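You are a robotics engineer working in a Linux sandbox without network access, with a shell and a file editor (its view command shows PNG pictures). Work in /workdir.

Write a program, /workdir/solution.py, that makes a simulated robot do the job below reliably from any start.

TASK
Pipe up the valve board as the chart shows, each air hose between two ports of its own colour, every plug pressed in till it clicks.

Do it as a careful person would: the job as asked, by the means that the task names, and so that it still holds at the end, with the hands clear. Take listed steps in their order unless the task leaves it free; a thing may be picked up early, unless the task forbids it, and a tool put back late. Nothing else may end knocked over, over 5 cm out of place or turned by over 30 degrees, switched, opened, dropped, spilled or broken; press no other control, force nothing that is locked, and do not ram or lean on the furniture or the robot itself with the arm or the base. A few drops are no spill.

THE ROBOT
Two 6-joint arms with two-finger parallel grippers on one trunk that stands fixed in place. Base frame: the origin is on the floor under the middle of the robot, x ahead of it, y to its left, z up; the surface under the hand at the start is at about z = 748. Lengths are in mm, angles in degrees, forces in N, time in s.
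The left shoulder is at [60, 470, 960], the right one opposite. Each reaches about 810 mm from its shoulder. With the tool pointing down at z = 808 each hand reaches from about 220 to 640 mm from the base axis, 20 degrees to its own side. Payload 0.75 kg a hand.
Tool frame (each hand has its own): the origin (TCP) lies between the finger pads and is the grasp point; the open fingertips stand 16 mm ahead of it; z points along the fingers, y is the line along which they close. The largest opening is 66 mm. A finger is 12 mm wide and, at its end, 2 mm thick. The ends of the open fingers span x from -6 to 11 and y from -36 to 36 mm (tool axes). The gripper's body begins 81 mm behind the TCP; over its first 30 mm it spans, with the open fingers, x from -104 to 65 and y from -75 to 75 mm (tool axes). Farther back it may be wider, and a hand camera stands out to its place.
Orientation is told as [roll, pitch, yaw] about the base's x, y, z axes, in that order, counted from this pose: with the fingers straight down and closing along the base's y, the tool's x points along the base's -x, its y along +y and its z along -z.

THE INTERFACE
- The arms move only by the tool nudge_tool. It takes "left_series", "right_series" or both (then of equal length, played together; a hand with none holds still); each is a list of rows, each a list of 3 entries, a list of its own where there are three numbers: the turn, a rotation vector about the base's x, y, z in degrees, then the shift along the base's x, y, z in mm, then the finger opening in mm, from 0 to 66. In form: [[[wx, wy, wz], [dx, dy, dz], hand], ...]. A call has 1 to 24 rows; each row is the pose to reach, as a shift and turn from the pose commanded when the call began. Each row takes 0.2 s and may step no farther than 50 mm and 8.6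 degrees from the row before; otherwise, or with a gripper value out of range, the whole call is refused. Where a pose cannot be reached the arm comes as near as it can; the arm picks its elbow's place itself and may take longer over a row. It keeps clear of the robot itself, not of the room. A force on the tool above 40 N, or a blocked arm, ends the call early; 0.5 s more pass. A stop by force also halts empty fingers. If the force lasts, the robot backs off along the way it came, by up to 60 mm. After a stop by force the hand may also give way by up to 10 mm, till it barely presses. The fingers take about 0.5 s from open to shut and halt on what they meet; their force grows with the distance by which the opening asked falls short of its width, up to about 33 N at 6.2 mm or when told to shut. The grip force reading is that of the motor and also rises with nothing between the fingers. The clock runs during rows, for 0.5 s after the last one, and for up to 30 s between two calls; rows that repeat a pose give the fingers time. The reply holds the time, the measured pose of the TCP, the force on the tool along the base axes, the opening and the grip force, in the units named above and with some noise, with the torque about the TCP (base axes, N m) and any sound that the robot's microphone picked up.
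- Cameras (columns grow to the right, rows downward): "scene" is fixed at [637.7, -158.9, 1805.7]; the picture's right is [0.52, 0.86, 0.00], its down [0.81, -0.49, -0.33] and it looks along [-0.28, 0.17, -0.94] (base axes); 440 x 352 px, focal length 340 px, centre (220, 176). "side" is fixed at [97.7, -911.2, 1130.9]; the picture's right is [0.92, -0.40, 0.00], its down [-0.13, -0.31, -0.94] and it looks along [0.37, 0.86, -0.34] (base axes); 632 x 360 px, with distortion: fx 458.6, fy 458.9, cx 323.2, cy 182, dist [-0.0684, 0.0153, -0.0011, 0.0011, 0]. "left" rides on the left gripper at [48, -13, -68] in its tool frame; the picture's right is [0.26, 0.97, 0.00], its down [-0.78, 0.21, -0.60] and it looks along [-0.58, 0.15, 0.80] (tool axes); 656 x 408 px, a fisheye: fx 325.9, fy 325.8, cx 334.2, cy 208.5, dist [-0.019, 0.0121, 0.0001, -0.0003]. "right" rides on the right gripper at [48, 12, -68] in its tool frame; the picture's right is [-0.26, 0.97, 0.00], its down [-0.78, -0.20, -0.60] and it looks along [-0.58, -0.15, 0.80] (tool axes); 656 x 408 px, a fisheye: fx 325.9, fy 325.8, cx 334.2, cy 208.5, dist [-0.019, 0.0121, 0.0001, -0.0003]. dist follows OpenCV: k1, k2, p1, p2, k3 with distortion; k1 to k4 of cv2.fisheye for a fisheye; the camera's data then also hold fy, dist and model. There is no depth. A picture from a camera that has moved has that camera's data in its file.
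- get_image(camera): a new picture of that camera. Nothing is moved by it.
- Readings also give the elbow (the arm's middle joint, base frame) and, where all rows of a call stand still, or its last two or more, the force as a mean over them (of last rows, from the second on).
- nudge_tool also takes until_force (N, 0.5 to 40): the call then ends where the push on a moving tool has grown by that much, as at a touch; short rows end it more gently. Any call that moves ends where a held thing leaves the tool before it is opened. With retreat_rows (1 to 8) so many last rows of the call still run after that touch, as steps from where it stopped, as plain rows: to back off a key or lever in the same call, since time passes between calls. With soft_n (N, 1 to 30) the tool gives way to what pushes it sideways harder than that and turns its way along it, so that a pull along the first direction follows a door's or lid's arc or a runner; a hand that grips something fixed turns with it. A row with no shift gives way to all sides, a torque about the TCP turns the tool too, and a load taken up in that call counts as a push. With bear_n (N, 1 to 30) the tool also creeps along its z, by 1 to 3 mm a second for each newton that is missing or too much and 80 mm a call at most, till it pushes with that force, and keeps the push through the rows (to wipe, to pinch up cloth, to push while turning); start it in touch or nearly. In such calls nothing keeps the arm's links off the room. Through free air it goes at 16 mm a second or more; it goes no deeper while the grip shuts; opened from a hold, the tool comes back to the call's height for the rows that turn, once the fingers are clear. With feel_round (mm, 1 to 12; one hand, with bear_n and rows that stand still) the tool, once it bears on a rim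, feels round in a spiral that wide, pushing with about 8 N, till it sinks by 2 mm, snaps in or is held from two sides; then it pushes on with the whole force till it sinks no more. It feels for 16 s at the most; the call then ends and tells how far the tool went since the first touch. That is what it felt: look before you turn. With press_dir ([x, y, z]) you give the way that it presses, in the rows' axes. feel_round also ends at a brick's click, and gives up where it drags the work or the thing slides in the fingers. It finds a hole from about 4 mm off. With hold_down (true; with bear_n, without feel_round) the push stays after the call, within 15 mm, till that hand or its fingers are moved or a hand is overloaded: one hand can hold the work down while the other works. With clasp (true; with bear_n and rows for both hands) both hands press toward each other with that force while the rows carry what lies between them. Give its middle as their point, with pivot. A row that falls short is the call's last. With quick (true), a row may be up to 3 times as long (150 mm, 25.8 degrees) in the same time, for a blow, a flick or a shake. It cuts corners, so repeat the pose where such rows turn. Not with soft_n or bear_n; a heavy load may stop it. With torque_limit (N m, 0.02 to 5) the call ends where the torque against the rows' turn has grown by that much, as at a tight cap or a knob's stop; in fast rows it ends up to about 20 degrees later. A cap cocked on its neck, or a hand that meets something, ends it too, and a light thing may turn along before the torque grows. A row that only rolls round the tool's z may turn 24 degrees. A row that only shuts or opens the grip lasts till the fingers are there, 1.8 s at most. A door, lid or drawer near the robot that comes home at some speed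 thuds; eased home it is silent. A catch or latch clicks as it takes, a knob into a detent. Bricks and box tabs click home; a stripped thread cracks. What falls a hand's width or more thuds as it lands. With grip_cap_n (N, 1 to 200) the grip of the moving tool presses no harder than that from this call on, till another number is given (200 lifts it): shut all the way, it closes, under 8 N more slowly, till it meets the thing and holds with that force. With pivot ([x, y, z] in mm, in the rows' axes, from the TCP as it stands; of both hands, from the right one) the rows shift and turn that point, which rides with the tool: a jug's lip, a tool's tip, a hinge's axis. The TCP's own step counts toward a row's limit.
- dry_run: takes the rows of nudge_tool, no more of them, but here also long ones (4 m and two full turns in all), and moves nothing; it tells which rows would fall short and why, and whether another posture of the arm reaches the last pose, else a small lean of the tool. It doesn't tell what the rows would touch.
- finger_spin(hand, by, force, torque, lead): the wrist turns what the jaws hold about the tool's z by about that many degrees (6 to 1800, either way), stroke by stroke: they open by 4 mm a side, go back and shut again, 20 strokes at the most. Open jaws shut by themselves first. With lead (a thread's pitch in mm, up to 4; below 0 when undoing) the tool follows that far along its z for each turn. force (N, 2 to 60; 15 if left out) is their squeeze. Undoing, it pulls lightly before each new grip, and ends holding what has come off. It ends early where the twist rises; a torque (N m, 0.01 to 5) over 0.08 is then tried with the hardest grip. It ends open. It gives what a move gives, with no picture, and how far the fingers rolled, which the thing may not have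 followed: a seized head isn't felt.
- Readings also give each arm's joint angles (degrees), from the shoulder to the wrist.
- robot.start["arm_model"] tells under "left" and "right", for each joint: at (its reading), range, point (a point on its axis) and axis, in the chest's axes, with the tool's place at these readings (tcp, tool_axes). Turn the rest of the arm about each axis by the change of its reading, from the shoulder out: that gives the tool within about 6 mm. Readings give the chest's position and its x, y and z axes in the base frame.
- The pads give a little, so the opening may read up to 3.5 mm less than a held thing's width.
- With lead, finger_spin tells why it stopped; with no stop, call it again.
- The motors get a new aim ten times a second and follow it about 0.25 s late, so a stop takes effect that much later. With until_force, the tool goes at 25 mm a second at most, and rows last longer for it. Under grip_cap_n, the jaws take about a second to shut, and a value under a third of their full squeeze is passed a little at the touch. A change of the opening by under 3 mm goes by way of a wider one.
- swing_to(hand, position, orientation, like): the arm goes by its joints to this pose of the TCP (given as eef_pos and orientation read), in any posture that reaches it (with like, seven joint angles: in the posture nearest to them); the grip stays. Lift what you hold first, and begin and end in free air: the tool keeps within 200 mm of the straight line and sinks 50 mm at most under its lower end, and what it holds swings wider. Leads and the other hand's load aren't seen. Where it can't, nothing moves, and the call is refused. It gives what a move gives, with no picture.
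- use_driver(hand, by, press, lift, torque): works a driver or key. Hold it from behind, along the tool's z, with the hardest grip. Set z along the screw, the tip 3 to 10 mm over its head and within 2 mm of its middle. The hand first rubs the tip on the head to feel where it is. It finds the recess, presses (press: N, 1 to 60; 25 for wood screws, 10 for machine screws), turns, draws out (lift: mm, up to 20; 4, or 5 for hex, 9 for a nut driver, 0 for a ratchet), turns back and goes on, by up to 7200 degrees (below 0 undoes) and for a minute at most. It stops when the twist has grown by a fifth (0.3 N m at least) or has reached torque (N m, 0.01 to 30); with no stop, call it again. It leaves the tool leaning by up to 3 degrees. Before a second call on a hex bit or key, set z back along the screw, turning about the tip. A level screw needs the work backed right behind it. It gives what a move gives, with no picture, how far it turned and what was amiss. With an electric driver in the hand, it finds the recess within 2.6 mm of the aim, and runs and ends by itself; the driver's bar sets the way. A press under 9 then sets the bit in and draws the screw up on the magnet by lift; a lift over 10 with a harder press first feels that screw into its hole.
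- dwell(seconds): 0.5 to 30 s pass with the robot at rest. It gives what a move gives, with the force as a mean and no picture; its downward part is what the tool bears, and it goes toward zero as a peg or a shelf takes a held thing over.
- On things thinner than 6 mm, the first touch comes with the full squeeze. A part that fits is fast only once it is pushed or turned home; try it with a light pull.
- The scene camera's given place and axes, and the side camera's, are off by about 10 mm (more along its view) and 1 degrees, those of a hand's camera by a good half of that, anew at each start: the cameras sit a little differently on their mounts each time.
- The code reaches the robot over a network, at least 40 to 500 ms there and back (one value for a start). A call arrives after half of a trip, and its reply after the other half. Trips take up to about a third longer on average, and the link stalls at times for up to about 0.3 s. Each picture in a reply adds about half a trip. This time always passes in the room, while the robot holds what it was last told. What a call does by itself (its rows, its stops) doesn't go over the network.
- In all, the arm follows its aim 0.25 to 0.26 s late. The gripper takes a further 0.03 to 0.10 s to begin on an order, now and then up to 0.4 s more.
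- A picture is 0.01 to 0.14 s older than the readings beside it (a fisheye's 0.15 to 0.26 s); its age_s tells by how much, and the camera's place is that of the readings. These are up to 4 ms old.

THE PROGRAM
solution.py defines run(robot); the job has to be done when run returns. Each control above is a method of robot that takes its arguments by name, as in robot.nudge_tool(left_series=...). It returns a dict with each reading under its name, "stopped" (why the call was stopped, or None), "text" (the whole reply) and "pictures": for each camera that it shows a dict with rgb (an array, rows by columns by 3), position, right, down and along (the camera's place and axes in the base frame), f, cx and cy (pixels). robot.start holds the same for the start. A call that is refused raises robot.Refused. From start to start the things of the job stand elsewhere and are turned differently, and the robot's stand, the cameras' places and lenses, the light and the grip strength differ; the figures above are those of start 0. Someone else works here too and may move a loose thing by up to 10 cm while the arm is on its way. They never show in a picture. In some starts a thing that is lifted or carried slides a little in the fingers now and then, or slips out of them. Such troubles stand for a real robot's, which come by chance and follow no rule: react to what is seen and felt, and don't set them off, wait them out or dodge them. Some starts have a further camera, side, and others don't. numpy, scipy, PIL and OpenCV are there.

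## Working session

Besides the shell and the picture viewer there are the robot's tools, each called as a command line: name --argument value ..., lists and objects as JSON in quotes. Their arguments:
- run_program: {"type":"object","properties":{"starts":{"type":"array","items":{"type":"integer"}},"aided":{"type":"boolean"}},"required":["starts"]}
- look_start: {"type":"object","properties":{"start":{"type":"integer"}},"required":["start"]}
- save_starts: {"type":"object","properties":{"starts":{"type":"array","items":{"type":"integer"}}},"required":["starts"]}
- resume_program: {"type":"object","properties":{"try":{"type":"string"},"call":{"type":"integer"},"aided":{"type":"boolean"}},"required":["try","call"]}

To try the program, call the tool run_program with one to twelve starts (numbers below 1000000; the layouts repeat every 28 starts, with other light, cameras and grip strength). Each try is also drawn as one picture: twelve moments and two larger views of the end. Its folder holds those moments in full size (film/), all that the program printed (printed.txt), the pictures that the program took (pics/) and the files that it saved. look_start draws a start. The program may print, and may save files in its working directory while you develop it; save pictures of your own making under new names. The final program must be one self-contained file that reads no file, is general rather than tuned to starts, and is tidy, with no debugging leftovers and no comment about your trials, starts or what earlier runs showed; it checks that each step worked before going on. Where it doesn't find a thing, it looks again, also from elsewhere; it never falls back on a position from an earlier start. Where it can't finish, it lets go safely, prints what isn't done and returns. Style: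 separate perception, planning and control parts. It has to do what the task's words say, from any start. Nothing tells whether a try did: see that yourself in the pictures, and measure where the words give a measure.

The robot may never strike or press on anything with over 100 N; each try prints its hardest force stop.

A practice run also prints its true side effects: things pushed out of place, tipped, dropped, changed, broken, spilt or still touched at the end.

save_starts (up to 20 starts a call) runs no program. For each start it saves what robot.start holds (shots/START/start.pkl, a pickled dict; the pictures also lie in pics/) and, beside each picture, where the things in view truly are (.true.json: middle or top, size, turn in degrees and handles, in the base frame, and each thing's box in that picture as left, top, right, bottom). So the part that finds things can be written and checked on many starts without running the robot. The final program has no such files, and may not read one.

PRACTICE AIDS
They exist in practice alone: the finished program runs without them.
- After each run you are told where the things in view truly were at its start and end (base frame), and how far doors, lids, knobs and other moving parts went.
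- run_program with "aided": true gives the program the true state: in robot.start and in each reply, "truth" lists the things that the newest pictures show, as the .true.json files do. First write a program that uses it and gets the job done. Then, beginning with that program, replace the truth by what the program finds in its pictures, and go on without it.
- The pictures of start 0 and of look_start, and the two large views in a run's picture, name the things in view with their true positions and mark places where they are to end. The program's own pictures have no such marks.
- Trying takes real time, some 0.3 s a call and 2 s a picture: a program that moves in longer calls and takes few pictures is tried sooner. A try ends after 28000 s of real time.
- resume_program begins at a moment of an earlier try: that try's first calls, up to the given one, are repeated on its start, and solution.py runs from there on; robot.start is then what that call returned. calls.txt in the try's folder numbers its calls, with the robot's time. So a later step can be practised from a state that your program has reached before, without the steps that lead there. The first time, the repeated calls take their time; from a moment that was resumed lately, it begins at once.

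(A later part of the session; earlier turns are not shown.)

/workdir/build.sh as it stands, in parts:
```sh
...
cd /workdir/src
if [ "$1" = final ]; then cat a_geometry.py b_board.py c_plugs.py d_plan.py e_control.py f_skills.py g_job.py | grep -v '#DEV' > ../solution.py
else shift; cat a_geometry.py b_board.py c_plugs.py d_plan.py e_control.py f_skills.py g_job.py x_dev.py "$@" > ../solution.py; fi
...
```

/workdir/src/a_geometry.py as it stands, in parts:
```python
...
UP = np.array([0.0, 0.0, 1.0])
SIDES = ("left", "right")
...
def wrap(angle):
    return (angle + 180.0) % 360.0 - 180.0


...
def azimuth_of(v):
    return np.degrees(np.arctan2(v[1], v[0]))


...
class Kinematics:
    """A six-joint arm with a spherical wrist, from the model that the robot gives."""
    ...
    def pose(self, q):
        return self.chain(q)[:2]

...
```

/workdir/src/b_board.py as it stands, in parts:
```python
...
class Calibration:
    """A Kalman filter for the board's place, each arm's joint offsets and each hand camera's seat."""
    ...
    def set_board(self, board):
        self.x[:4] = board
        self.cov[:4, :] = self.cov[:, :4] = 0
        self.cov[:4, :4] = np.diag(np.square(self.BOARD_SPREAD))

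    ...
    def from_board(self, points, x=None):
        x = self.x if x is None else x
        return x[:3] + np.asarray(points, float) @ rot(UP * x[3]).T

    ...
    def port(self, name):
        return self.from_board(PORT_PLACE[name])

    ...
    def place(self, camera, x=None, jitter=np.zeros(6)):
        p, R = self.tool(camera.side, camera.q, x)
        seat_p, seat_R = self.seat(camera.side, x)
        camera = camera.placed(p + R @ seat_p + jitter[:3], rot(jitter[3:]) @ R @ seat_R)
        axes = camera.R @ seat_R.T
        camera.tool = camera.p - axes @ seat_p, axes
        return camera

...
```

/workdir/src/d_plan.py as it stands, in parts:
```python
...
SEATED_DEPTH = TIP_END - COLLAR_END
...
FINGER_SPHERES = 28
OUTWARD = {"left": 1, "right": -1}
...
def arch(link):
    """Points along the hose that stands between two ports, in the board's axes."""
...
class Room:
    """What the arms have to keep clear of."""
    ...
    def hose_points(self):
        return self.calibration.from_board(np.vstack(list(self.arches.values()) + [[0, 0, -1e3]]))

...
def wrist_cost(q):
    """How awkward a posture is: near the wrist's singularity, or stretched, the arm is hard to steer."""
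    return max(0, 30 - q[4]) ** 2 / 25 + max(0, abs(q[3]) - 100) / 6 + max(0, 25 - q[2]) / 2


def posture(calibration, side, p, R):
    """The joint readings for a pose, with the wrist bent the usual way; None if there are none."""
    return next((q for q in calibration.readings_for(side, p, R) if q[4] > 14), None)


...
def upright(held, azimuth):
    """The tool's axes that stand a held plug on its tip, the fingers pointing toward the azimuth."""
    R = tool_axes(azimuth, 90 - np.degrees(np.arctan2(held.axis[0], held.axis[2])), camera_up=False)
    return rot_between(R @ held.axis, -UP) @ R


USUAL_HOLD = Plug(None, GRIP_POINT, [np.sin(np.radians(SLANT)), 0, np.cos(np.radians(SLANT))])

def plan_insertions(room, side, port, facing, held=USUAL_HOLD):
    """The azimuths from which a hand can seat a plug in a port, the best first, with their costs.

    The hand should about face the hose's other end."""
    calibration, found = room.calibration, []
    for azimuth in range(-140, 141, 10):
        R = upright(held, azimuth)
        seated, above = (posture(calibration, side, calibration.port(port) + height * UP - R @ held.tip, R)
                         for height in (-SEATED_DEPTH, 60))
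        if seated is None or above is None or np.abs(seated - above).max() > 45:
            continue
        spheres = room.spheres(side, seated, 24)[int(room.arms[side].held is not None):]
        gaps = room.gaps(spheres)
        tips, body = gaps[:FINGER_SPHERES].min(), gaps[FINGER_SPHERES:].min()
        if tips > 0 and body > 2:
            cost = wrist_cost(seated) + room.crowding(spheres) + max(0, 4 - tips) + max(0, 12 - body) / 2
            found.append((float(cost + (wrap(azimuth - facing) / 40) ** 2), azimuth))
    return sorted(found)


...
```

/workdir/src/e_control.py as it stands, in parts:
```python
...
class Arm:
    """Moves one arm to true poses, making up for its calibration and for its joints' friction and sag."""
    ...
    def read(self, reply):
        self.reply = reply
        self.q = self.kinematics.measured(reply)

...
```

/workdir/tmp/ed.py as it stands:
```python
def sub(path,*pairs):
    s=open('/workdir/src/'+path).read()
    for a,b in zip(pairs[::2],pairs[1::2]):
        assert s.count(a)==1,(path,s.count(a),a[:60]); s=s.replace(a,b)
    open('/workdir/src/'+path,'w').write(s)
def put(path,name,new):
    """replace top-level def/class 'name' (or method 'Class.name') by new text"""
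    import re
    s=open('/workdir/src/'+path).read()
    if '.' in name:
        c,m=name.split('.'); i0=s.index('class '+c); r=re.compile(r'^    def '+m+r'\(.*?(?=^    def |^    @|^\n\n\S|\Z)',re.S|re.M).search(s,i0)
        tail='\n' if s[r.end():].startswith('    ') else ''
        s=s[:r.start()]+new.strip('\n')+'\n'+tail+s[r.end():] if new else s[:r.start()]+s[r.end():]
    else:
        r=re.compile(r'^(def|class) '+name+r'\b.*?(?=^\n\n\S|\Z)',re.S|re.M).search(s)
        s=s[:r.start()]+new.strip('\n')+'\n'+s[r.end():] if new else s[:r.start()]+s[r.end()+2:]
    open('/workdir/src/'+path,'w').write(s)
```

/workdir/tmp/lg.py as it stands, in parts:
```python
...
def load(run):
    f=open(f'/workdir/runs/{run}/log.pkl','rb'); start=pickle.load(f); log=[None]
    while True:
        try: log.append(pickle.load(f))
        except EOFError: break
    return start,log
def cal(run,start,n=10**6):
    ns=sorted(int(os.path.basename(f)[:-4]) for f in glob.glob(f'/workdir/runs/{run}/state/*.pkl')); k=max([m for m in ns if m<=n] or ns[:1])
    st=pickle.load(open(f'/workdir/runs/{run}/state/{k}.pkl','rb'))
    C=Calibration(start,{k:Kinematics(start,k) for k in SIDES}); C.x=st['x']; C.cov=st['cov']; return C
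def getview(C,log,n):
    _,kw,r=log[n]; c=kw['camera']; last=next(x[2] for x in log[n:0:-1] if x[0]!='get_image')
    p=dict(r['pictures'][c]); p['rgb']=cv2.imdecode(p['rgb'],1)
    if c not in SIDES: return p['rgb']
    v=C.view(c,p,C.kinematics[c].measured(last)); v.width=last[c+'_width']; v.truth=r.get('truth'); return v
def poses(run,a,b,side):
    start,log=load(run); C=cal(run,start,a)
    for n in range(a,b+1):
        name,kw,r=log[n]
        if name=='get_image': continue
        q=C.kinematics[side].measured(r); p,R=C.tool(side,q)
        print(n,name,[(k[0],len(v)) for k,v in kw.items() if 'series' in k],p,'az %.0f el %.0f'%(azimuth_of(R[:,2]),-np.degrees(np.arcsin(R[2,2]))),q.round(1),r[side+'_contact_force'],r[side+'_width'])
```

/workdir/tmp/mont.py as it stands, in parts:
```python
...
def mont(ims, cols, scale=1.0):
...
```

```bash
cd /workdir && cat > tmp/v1.py <<'E'
exec(open('/workdir/tmp/lg.py').read())
ims=[]
for run in ('010_start2','010_start14'):
    start,log=load(run); C=cal(run,start)
    idx=[(n,l[1].get('camera')) for n,l in enumerate(log) if l and l[0]=='get_image' and n>52]
    print(idx)
    for n,c in idx:
        if c=='side': ims.append(getview(C,log,n)[0:260,150:500,::-1])
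    n=[n for n,c in idx if c=='right'][-1]; ims.append(cv2.resize(getview(C,log,n).rgb[...,::-1],None,fx=0.64,fy=0.64))
    poses(run,n+1,n+3,'right')
cv2.imwrite('tmp/o.png',mont(ims,2,1.2))
E
python3 tmp/v1.py; ls runs/010_start2/film
```

```text
[(54, 'right'), (55, 'scene'), (56, 'side'), (58, 'right'), (59, 'right'), (61, 'right')]
62 nudge_tool [('r', 6)] [ 325.51   21.22 1046.96] az 91 el 29 [ 48.9  13.5  94.9  69.4  37.3 -83.8] [-7.7, -9.7, -1.4] 36.2
63 nudge_tool [('r', 4)] [ 325.58   21.68 1047.33] az 91 el 28 [ 48.9  13.6  94.8  69.5  37.3 -83.7] [-6.4, -8.4, -0.2] 0.0
64 nudge_tool [('r', 3)] [ 325.47   22.09 1047.75] az 91 el 28 [ 48.9  13.6  94.8  69.8  37.3 -84.1] [-1.9, -4.3, 1.7] 29.8
[(55, 'right'), (56, 'scene'), (57, 'side'), (59, 'right'), (60, 'right'), (62, 'right')]
63 nudge_tool [('r', 7)] [ 326.02   17.79 1037.47] az 85 el 25 [ 50.7  12.1 101.3  78.9  32.2 -92.9] [-6.8, -11.6, -1.8] 36.0
64 nudge_tool [('r', 4)] [ 326.39   18.22 1038.28] az 85 el 25 [ 50.7  12.1 101.1  78.6  32.1 -92.7] [-7.6, -9.4, -0.9] 0.0
65 nudge_tool [('r', 3)] [ 326.54   18.47 1038.81] az 85 el 25 [ 50.7  12.1 101.1  78.9  32.1 -93.1] [-1.2, -0.3, -1.8] 30.1
00_0s.png
01_13s.png
02_28s.png
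03_41s.png
04_55s.png
05_70s.png
06_77s.png
07_88s.png
08_103s.png
09_118s.png
10_126s.png
11_138s.png
```

View /workdir/tmp/o.png

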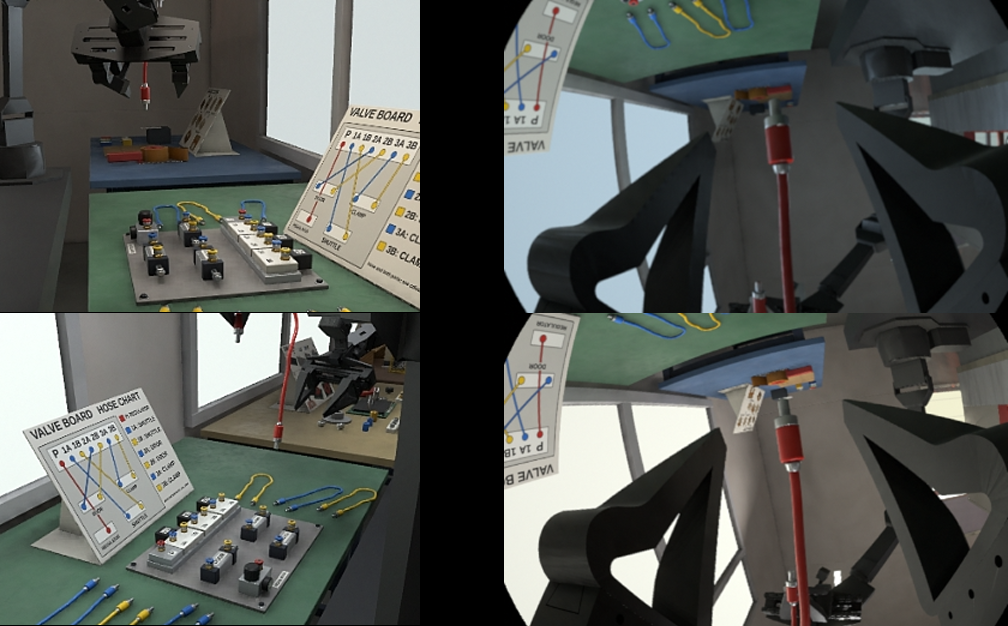

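```bash
cd /workdir && ls runs | tr '\n' ' '; echo; for r in runs/*start20; do echo $r; grep -n -i -E 'slip|left the|lost|thud|gone' $r/log.txt $r/printed.txt 2>/dev/null | head -5 | cut -c1-250; done; grep -l -i -E 'thud' runs/*/log.txt; grep -h -i 'TEXT' runs/*/log.txt | sed 's/^\[[0-9 s]*\]//' | sed 's/[-0-9.]\+/N/g' | sort | uniq -c | sort -rn | head -12 | cut -c1-260
```

```text
003_start0 004_start0 004_start17 005_start0 006_start0 006_start12 006_start14 006_start22 006_start23 006_start3 006_start5 006_start8 007_start0 007_start10 007_start13 007_start2 007_start20 007_start5 008_start2 009_start0 009_start2 009_start3 009_start4 009_start5 009_start7 010_start0 010_start12 010_start14 010_start2 010_start4 010_start7 
runs/007_start20
runs/007_start20/log.txt:22:[46 94s]    TEXT ['heard: thud']
runs/007_start20/log.txt:24:[48 95s]    TEXT ['stopped in row 1 (left hand): the held thing left the tool; the commanded pose is now the measured one']
runs/007_start20/printed.txt:14:<run_path>.Trouble: stopped in row 1 (left hand): the held thing left the tool; the commanded pose is now the measured one
runs/007_start20/log.txt
runs/010_start7/log.txt
      7     TEXT ['heard: snap']
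      2     TEXT ['stopped in row N (left hand): the held thing left the tool; the commanded pose is now the measured one']
      2     TEXT ['stopped in row N (left hand): the force on the tool passed its limit at N N (the readings are from after the stop); the commanded pose is now the measured one']
      2     TEXT ['heard: thud']
```

```bash
cd /workdir && sed -n 14,30p runs/007_start20/log.txt | cut -c1-200; grep -l 'held thing left' runs/*/log.txt; grep -B4 -A2 'held thing left' runs/0{09,10}*/log.txt | cut -c1-200
```

```text
[34 76s] plug {'name': 'yellow hose plug', 'centre': [451.0, 160.0, 746.0], 'size': [14.0, 12.0, 38.0], 'yaw': 4.0, 'tilt': 90, 'foot_top_z': [737.0, 755.0]} table 741.3138682509795
[39 86s] h 8 [-1.1  -0.27  8.14] [0.12 0.12 0.14] 30.0 0.1 [-9.0, 4.3, 5.9]
[40 87s] h 4 [-0.18 -0.66  4.25] [0.14 0.17 0.27] 30.0 0.1 [-10.2, 4.1, 6.7]
[41 88s] h 1 [ 0.06 -0.58  1.68] [0.16 0.13 0.24] 30.0 0.1 [-10.1, 5.8, 6.3]
[42 89s] h -1 [ 1.39 -1.07  1.09] [-0.03 -0.29  0.3 ] 30.0 0.0 [-2.1, 1.1, 5.1]
[43 90s] h -3 [ 1.53 -1.62  0.23] [-0.5  -0.31  0.32] 29.8 0.0 [-6.6, 1.6, 8.3]
[44 92s] grip [ 0.14 -2.25  0.05] 13.1 24.2
[45 92s] in hand [-0.47  0.    9.94] [0.81 0.   0.58]
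[46 94s]    TEXT ['heard: thud']
[47 94s] 1B -60 port [537.04  -8.16 796.31]
[48 95s]    TEXT ['stopped in row 1 (left hand): the held thing left the tool; the commanded pose is now the measured one']
runs/007_start20/log.txt
runs/009_start0/log.txt
runs/009_start0/log.txt-[46 108s]   reach miss [ 1.62 -0.07  0.28] [ 0.97 -0.12  1.09]
runs/009_start0/log.txt-[47 110s]   at plug [ 0.58  1.6  10.91] F [-2.2, -0.2, 5.5]
runs/009_start0/log.txt-[48 111s]   closed 9.5 32.8
runs/009_start0/log.txt-[49 111s]   hold [-2.7  -1.24 15.71] [55.32 -2.89] tip [20.32 -2.04 31.64] score 0.19 w 9.5
runs/009_start0/log.txt:[50 113s]    TEXT ['stopped in row 3 (left hand): the held thing left the tool; the commanded pose is now the measured one']
runs/009_start0/log.txt-[50 113s] Traceback (most recent call last):
runs/009_start0/log.txt-  File "solution.py", line 1572, in run
```

```bash
cd /workdir && cp -r src old/src_$(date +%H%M) && cat > tmp/e1.py <<'E'
import sys; sys.path.insert(0,'/workdir/tmp')
from ed import *
put('d_plan.py','Room.crowding','''
    def crowding(self, spheres, points=None):
        """How much standing hose a hand pushes aside that comes down to this place."""
        offsets = (self.hose_points() if points is None else points)[:, None] - spheres[:, :3]
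        offsets[..., 2] = np.minimum(offsets[..., 2], 0)
        depth = (spheres[:, 3] + 10 - np.linalg.norm(offsets, axis=-1)).max(axis=1)
        return np.clip(depth / 15, 0, 1).sum()
''')
put('d_plan.py','plan_insertions','''
def insertion_poses(room, side, port, facing, held):
    """The azimuths from which a hand can seat a plug in a port, each with its cost and the arm's spheres.

    The hand should about face the hose's other end."""
    calibration = room.calibration
    for azimuth in range(-140, 141, 10):
        R = upright(held, azimuth)
        seated, above = (posture(calibration, side, calibration.port(port) + height * UP - R @ held.tip, R)
                         for height in (-SEATED_DEPTH, 60))
        if seated is None or above is None or np.abs(seated - above).max() > 45:
            continue
        spheres = room.spheres(side, seated, 24)[int(room.arms[side].held is not None):]
        gaps = room.gaps(spheres)
        tips, body = gaps[:FINGER_SPHERES].min(), gaps[FINGER_SPHERES:].min()
        if tips > 0 and body > 2:
            cost = wrist_cost(seated) + max(0, 4 - tips) + max(0, 12 - body) / 2 + (wrap(azimuth - facing) / 40) ** 2
            yield azimuth, cost, spheres


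def plan_insertions(room, side, port, facing, held):
    """The azimuths from which a hand can seat a plug in a port, the best first."""
    poses = insertion_poses(room, side, port, facing, held)
    return [azimuth for azimuth, *_ in sorted(poses, key=lambda pose: pose[1] + room.crowding(pose[2]))]


def facing(calibration, side, link, port):
    """Where a hose runs from the hand that seats it: to the other hand at first, then to its seated end."""
    if port == link[0]:
        return -90 * OUTWARD[side]
    return azimuth_of(calibration.port(link[0]) - calibration.port(port))


class Schedule:
    """Weighs the orders in which the links can be piped, and the hands for their ports, by the hoses in the way."""

    REGRIP = 8.0  # the cost of one hand seating both ends

    def __init__(self, room, links):
        calibration, self.links, self.poses = room.calibration, links, {}
        arches = {link: calibration.from_board(arch(link)) for link in links}
        for link, end, side in itertools.product(links, (0, 1), SIDES):
            poses = insertion_poses(room, side, link[end], facing(calibration, side, link, link[end]), USUAL_HOLD)
            self.poses[link[end], side] = [(cost, {other: room.crowding(spheres, arches[other]) for other in links})
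                                           for _, cost, spheres in poses]

    def port_cost(self, port, side, done):
        return min((cost + sum(map(crowding.get, done)) for cost, crowding in self.poses[port, side]), default=200)

    def hands(self, link, done):
        """The cost of piping a link after those that are done, and the best hand for each of its ports."""
        return min((self.port_cost(link[0], a, done) + self.port_cost(link[1], b, done) + self.REGRIP * (a == b), (a, b))
                   for a, b in itertools.product(SIDES, repeat=2))

    @functools.lru_cache(maxsize=None)
    def cost(self, link, done):
        """The cost of piping this link next, and all the others after it."""
        after = done | {link}
        return self.hands(link, done)[0] + min((self.cost(other, after) for other in self.links if other not in after), default=0)
''')
s=open('/workdir/src/d_plan.py').read()
s=s.replace("def insertion_poses(room, side, port, facing, held)","def insertion_poses(room, side, port, toward, held)").replace("wrap(azimuth - facing)","wrap(azimuth - toward)")
s=s.replace("def plan_insertions(room, side, port, facing, held)","def plan_insertions(room, side, port, toward, held)").replace("insertion_poses(room, side, port, facing, held)","insertion_poses(room, side, port, toward, held)")
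open('/workdir/src/d_plan.py','w').write(s)
E
python3 tmp/e1.py; cat tmp/fk.py
```

```text
# kinematic dry run of solution.py with stubbed perception
import sys,os,pickle,json,glob,numpy as np,time
sys.path.insert(0,'/workdir/tmp'); from fake import Fake
def make(st):
    G={}; exec(compile(open('/workdir/solution.py').read(),'solution.py','exec'),G)
    class F(Fake):
        def dwell(s,seconds): return s.reply()
        def reply(s):
            r=Fake.reply(s); r['text']='heard: snap'; r['stopped']=None; r.pop('truth',None)
            for k in s.K:
                a=G['ARMS'].get(k); r[k+'_width']=max(G['THICK'][k],s.w[k])
            return r
    G['ARMS']={}; G['THICK']={'left':12.7,'right':12.7}
    f=F(st,G); truth=f.start.pop('truth'); Plug=G['Plug']; b=np.load('/workdir/tmp/boards.npy')[st]
    def lying(views,z,allowed):
        out=[]
        P=[(t['name'].split()[0],np.array(t['centre']),t['yaw']) for t in truth if 'plug' in t['name']]
        far=max([t for t in truth if t['name']=='blue air hose'],key=lambda t:t['centre'][0])['centre']
        P+=[('blue',np.array([far[0]+d,far[1]-115,747]),0) for d in(-22,22)]+[('yellow',np.array([b[0]+40+d,b[1]-270,747]),0) for d in(-22,22)]
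        for c,p,yaw in P:
            ax=G['heading'](yaw-90); ax=ax*np.sign(ax[1]*(b[1]-p[1])); p=p-9*ax; p[2]=z+7
            if allowed(p[None])[0]: out.append(Plug(c,p,ax,score=0.6))
        return out
    def judge(plugs,m,c):
        for p in plugs: p.room=17; p.uncovered=True
    G['lying_plugs']=lying; G['judge_plugs']=judge; G['table_maps']=lambda *a:None
    G['track_plug']=lambda v,p:Plug(p.colour,p.centre,p.axis,p.cov,0.6)
    def fp(view,colour,allowed):
        ray=view.R@np.array([0,0.07,1]); c=view.p+ray*260
        return [Plug(colour,c,[0.1,0,-1],np.eye(6)*0.01,0.6)]
    G['find_plugs']=fp
    learn=G['Calibration'].learn
    def l2(s,cam,names):
        if cam.rgb.max()>0: return learn(s,cam,names)
        cam=s.place(cam); cam.ports=[]; return cam
    G['Calibration'].learn=l2
    push=G['push']; G['push']=lambda arm,spot,R,force,rows=2:(push(arm,spot,R,0.1*force,rows),11)[1]
    co=G['close_on']
    def co2(arm,plug,by_hose):
        G['THICK'][arm.side]=4.5 if by_hose else 12.7; co(arm,plug,by_hose)
    G['close_on']=co2
    return G,f
if __name__=='__main__':
    for st in map(int,sys.argv[1:]):
        d=f'/tmp/fk/x_start{st}'; os.makedirs(d,exist_ok=True); os.chdir(d); G,f=make(st); t=time.time(); G['run'](f)
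        L=open('log.txt').read().splitlines(); print(st,'%.0fs'%(time.time()-t),*[l for l in L if not l.split(']',1)[-1].startswith('  ') and 'ports' not in l][-12:],sep='\n   ')
```

```bash
cd /workdir && nproc && cat > tmp/t11.py <<'E'
exec(open('/workdir/tmp/dv.py').read())
exec(open('/workdir/src/e_control.py').read())
import time
from multiprocessing import Pool
LINKS = [("2A", "DOOR A"), ("2B", "DOOR B"), ("1B", "SHUTTLE B"), ("1A", "SHUTTLE A"), ("3A", "CLAMP A"), ("3B", "CLAMP B"), ("P", "REGULATOR")]
B=np.load('/workdir/tmp/boards.npy')
def one(st):
    start=pickle.load(open(f'/workdir/shots/{st}/start.pkl','rb'))
    class R: pass
    r=R(); r.start=start
    C=Calibration(start,{k:Kinematics(start,k) for k in SIDES}); C.set_board(B[st]); room=Room(C); arms={k:Arm(r,k,room) for k in SIDES}
    t=time.time(); S=Schedule(room,LINKS); done=frozenset(); out=''
    while len(done)<7:
        l=min((l for l in LINKS if l not in done),key=lambda l:S.cost(l,done)); c,h=S.hands(l,done); out+=' %s:%s%s %4.1f'%(l[0],h[0][0],h[1][0],c); done|={l}
    return '%2d %s %s %.0fs'%(st,B[st][[0,1,3]].round(),out,time.time()-t)
if __name__=='__main__':
    for l in Pool(4).map(one,range(28)): print(l)
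E
OMP_NUM_THREADS=1 python3 tmp/t11.py
```

```text
2
 0 [529. -62.  -0.]  2A:rl  0.9 2B:rl  0.8 3A:rl  0.1 3B:rl  2.7 1B:lr  2.0 1A:lr  0.0 P:lr  3.0 5s
 1 [590. -66.  -2.]  2A:rl  0.5 2B:rl  0.7 3A:rl  0.0 3B:rr  8.1 1B:lr  6.9 1A:lr  0.1 P:lr  2.9 5s
 2 [532.  65.  -2.]  2A:rl  0.5 2B:rl  1.4 3A:rl  0.0 3B:rl  0.0 1B:lr  1.3 1A:lr  0.0 P:lr  2.6 5s
 3 [516. -34.  -0.]  2A:rl  1.0 2B:rl  0.8 3A:rl  0.1 3B:rl  2.6 1B:lr  2.1 1A:lr  0.0 P:lr  3.0 6s
 4 [539. -34.  -2.]  2A:rl  0.5 2B:rl  0.6 3A:rl  0.0 3B:rl  2.4 1B:lr  1.6 1A:lr  0.0 P:lr  2.8 6s
 5 [549.  -3.  -0.]  2A:rl  0.6 2B:rl  0.8 3A:rl  0.1 3B:rl  0.5 1B:lr  2.0 1A:lr  0.0 P:lr  2.9 5s
 6 [527.  -7.   0.]  2A:rl  0.6 2B:rl  0.8 3A:rl  0.1 3B:rl  0.7 1B:lr  2.1 1A:lr  0.0 P:lr  2.9 5s
 7 [531. -54.   2.]  2A:rl  1.0 2B:rl  0.7 3A:rl  0.1 3B:rl  2.5 1B:lr  2.2 1A:lr  0.0 P:lr  3.1 6s
 8 [523. -27.  -1.]  2A:rl  0.8 2B:rl  0.8 3A:rl  0.1 3B:rl  0.2 1B:lr  1.8 1A:lr  0.0 P:lr  2.8 5s
 9 [527. -38.   1.]  2A:rl  1.0 2B:rl  0.8 3A:rl  0.1 3B:rl  2.6 1B:lr  2.2 1A:lr  0.0 P:lr  3.1 6s
10 [506.  48.   1.]  2A:rl  0.6 2B:rl  0.7 3A:rl  0.1 3B:rl  0.0 1B:lr  2.0 1A:lr  0.0 P:lr  2.6 5s
11 [604. -78.   1.]  2A:rl  0.4 2B:rl  0.7 3A:rl  2.5 3B:rr  8.3 1B:lr  8.6 1A:lr  0.4 P:lr  3.4 5s
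12 [531. -36.   1.]  2A:rl  0.9 2B:rl  0.7 3A:rl  0.1 3B:rl  2.6 1B:lr  2.2 1A:lr  0.0 P:lr  3.0 5s
13 [515. -93.  -2.]  2A:rl  0.9 2B:rl  0.6 3A:rl  0.0 3B:rr  8.3 1B:lr  1.5 1A:lr  0.1 P:lr  2.8 6s
14 [529. -46.   1.]  2A:rl  0.9 2B:rl  0.8 3A:rl  0.1 3B:rl  2.7 1B:lr  2.2 1A:lr  0.0 P:lr  3.1 5s
15 [530. -33.   2.]  2A:rl  0.9 2B:rl  0.7 3A:rl  0.1 3B:rl  2.7 1B:lr  2.1 1A:lr  0.0 P:lr  3.2 6s
16 [522. -65.  -5.]  2A:rl  0.6 2B:rl  0.8 3A:rl  0.1 3B:rl  2.0 1B:lr  0.8 1A:lr  0.0 P:lr  2.6 6s
17 [573. -13.  -0.]  2A:rl  0.6 2B:rl  0.8 3A:rl  0.1 3B:rl  2.6 1B:lr  2.0 1A:lr  0.0 P:lr  2.8 5s
18 [540. -38.  -0.]  2A:rl  0.6 2B:rl  0.8 3A:rl  0.1 3B:rl  2.6 1B:lr  2.0 1A:lr  0.0 P:lr  3.0 5s
19 [ 587. -139.   -5.]  1A:rl  0.7 1B:rl  6.9 2A:rl  0.6 2B:rl  0.7 3A:rr 15.7 3B:rr 12.4 P:lr  3.8 4s
20 [530. -67.  -2.]  2A:rl  0.6 2B:rl  0.5 3A:rl  0.0 3B:rl  3.0 1B:lr  1.5 1A:lr  0.0 P:lr  2.8 5s
21 [529.  44.  -1.]  2A:rl  0.5 2B:rl  0.9 3A:rl  0.1 3B:rl  0.0 1B:lr  1.6 1A:lr  0.0 P:lr  2.6 5s
22 [544. -66.  -0.]  2A:rl  0.6 2B:rl  0.8 3A:rl  0.1 3B:rl  6.5 1B:lr  2.0 1A:lr  0.1 P:lr  2.9 5s
23 [541. -11.  -4.]  2A:rl  0.5 2B:rl  0.9 3A:rl  0.0 3B:rl  0.0 1B:lr  1.1 1A:lr  0.0 P:lr  2.7 5s
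24 [ 583. -108.    3.]  1B:lr  3.4 2A:rl  0.7 2B:rl  0.7 3A:rl  5.4 1A:lr  0.4 3B:rr 11.6 P:lr  5.0 4s
25 [543. -98.  -2.]  2A:rl  0.5 2B:rl  0.7 3A:rl  0.0 3B:rr  8.5 1B:lr  3.9 1A:lr  0.1 P:lr  3.1 2s
26 [538.  -8.  -1.]  2A:rl  0.6 2B:rl  0.8 3A:rl  0.1 3B:rl  0.4 1B:lr  1.9 1A:lr  0.0 P:lr  3.0 4s
27 [524. -47.  -0.]  2A:rl  1.0 2B:rl  0.8 3A:rl  0.1 3B:rl  2.6 1B:lr  2.1 1A:lr  0.0 P:lr  3.0 3s
```

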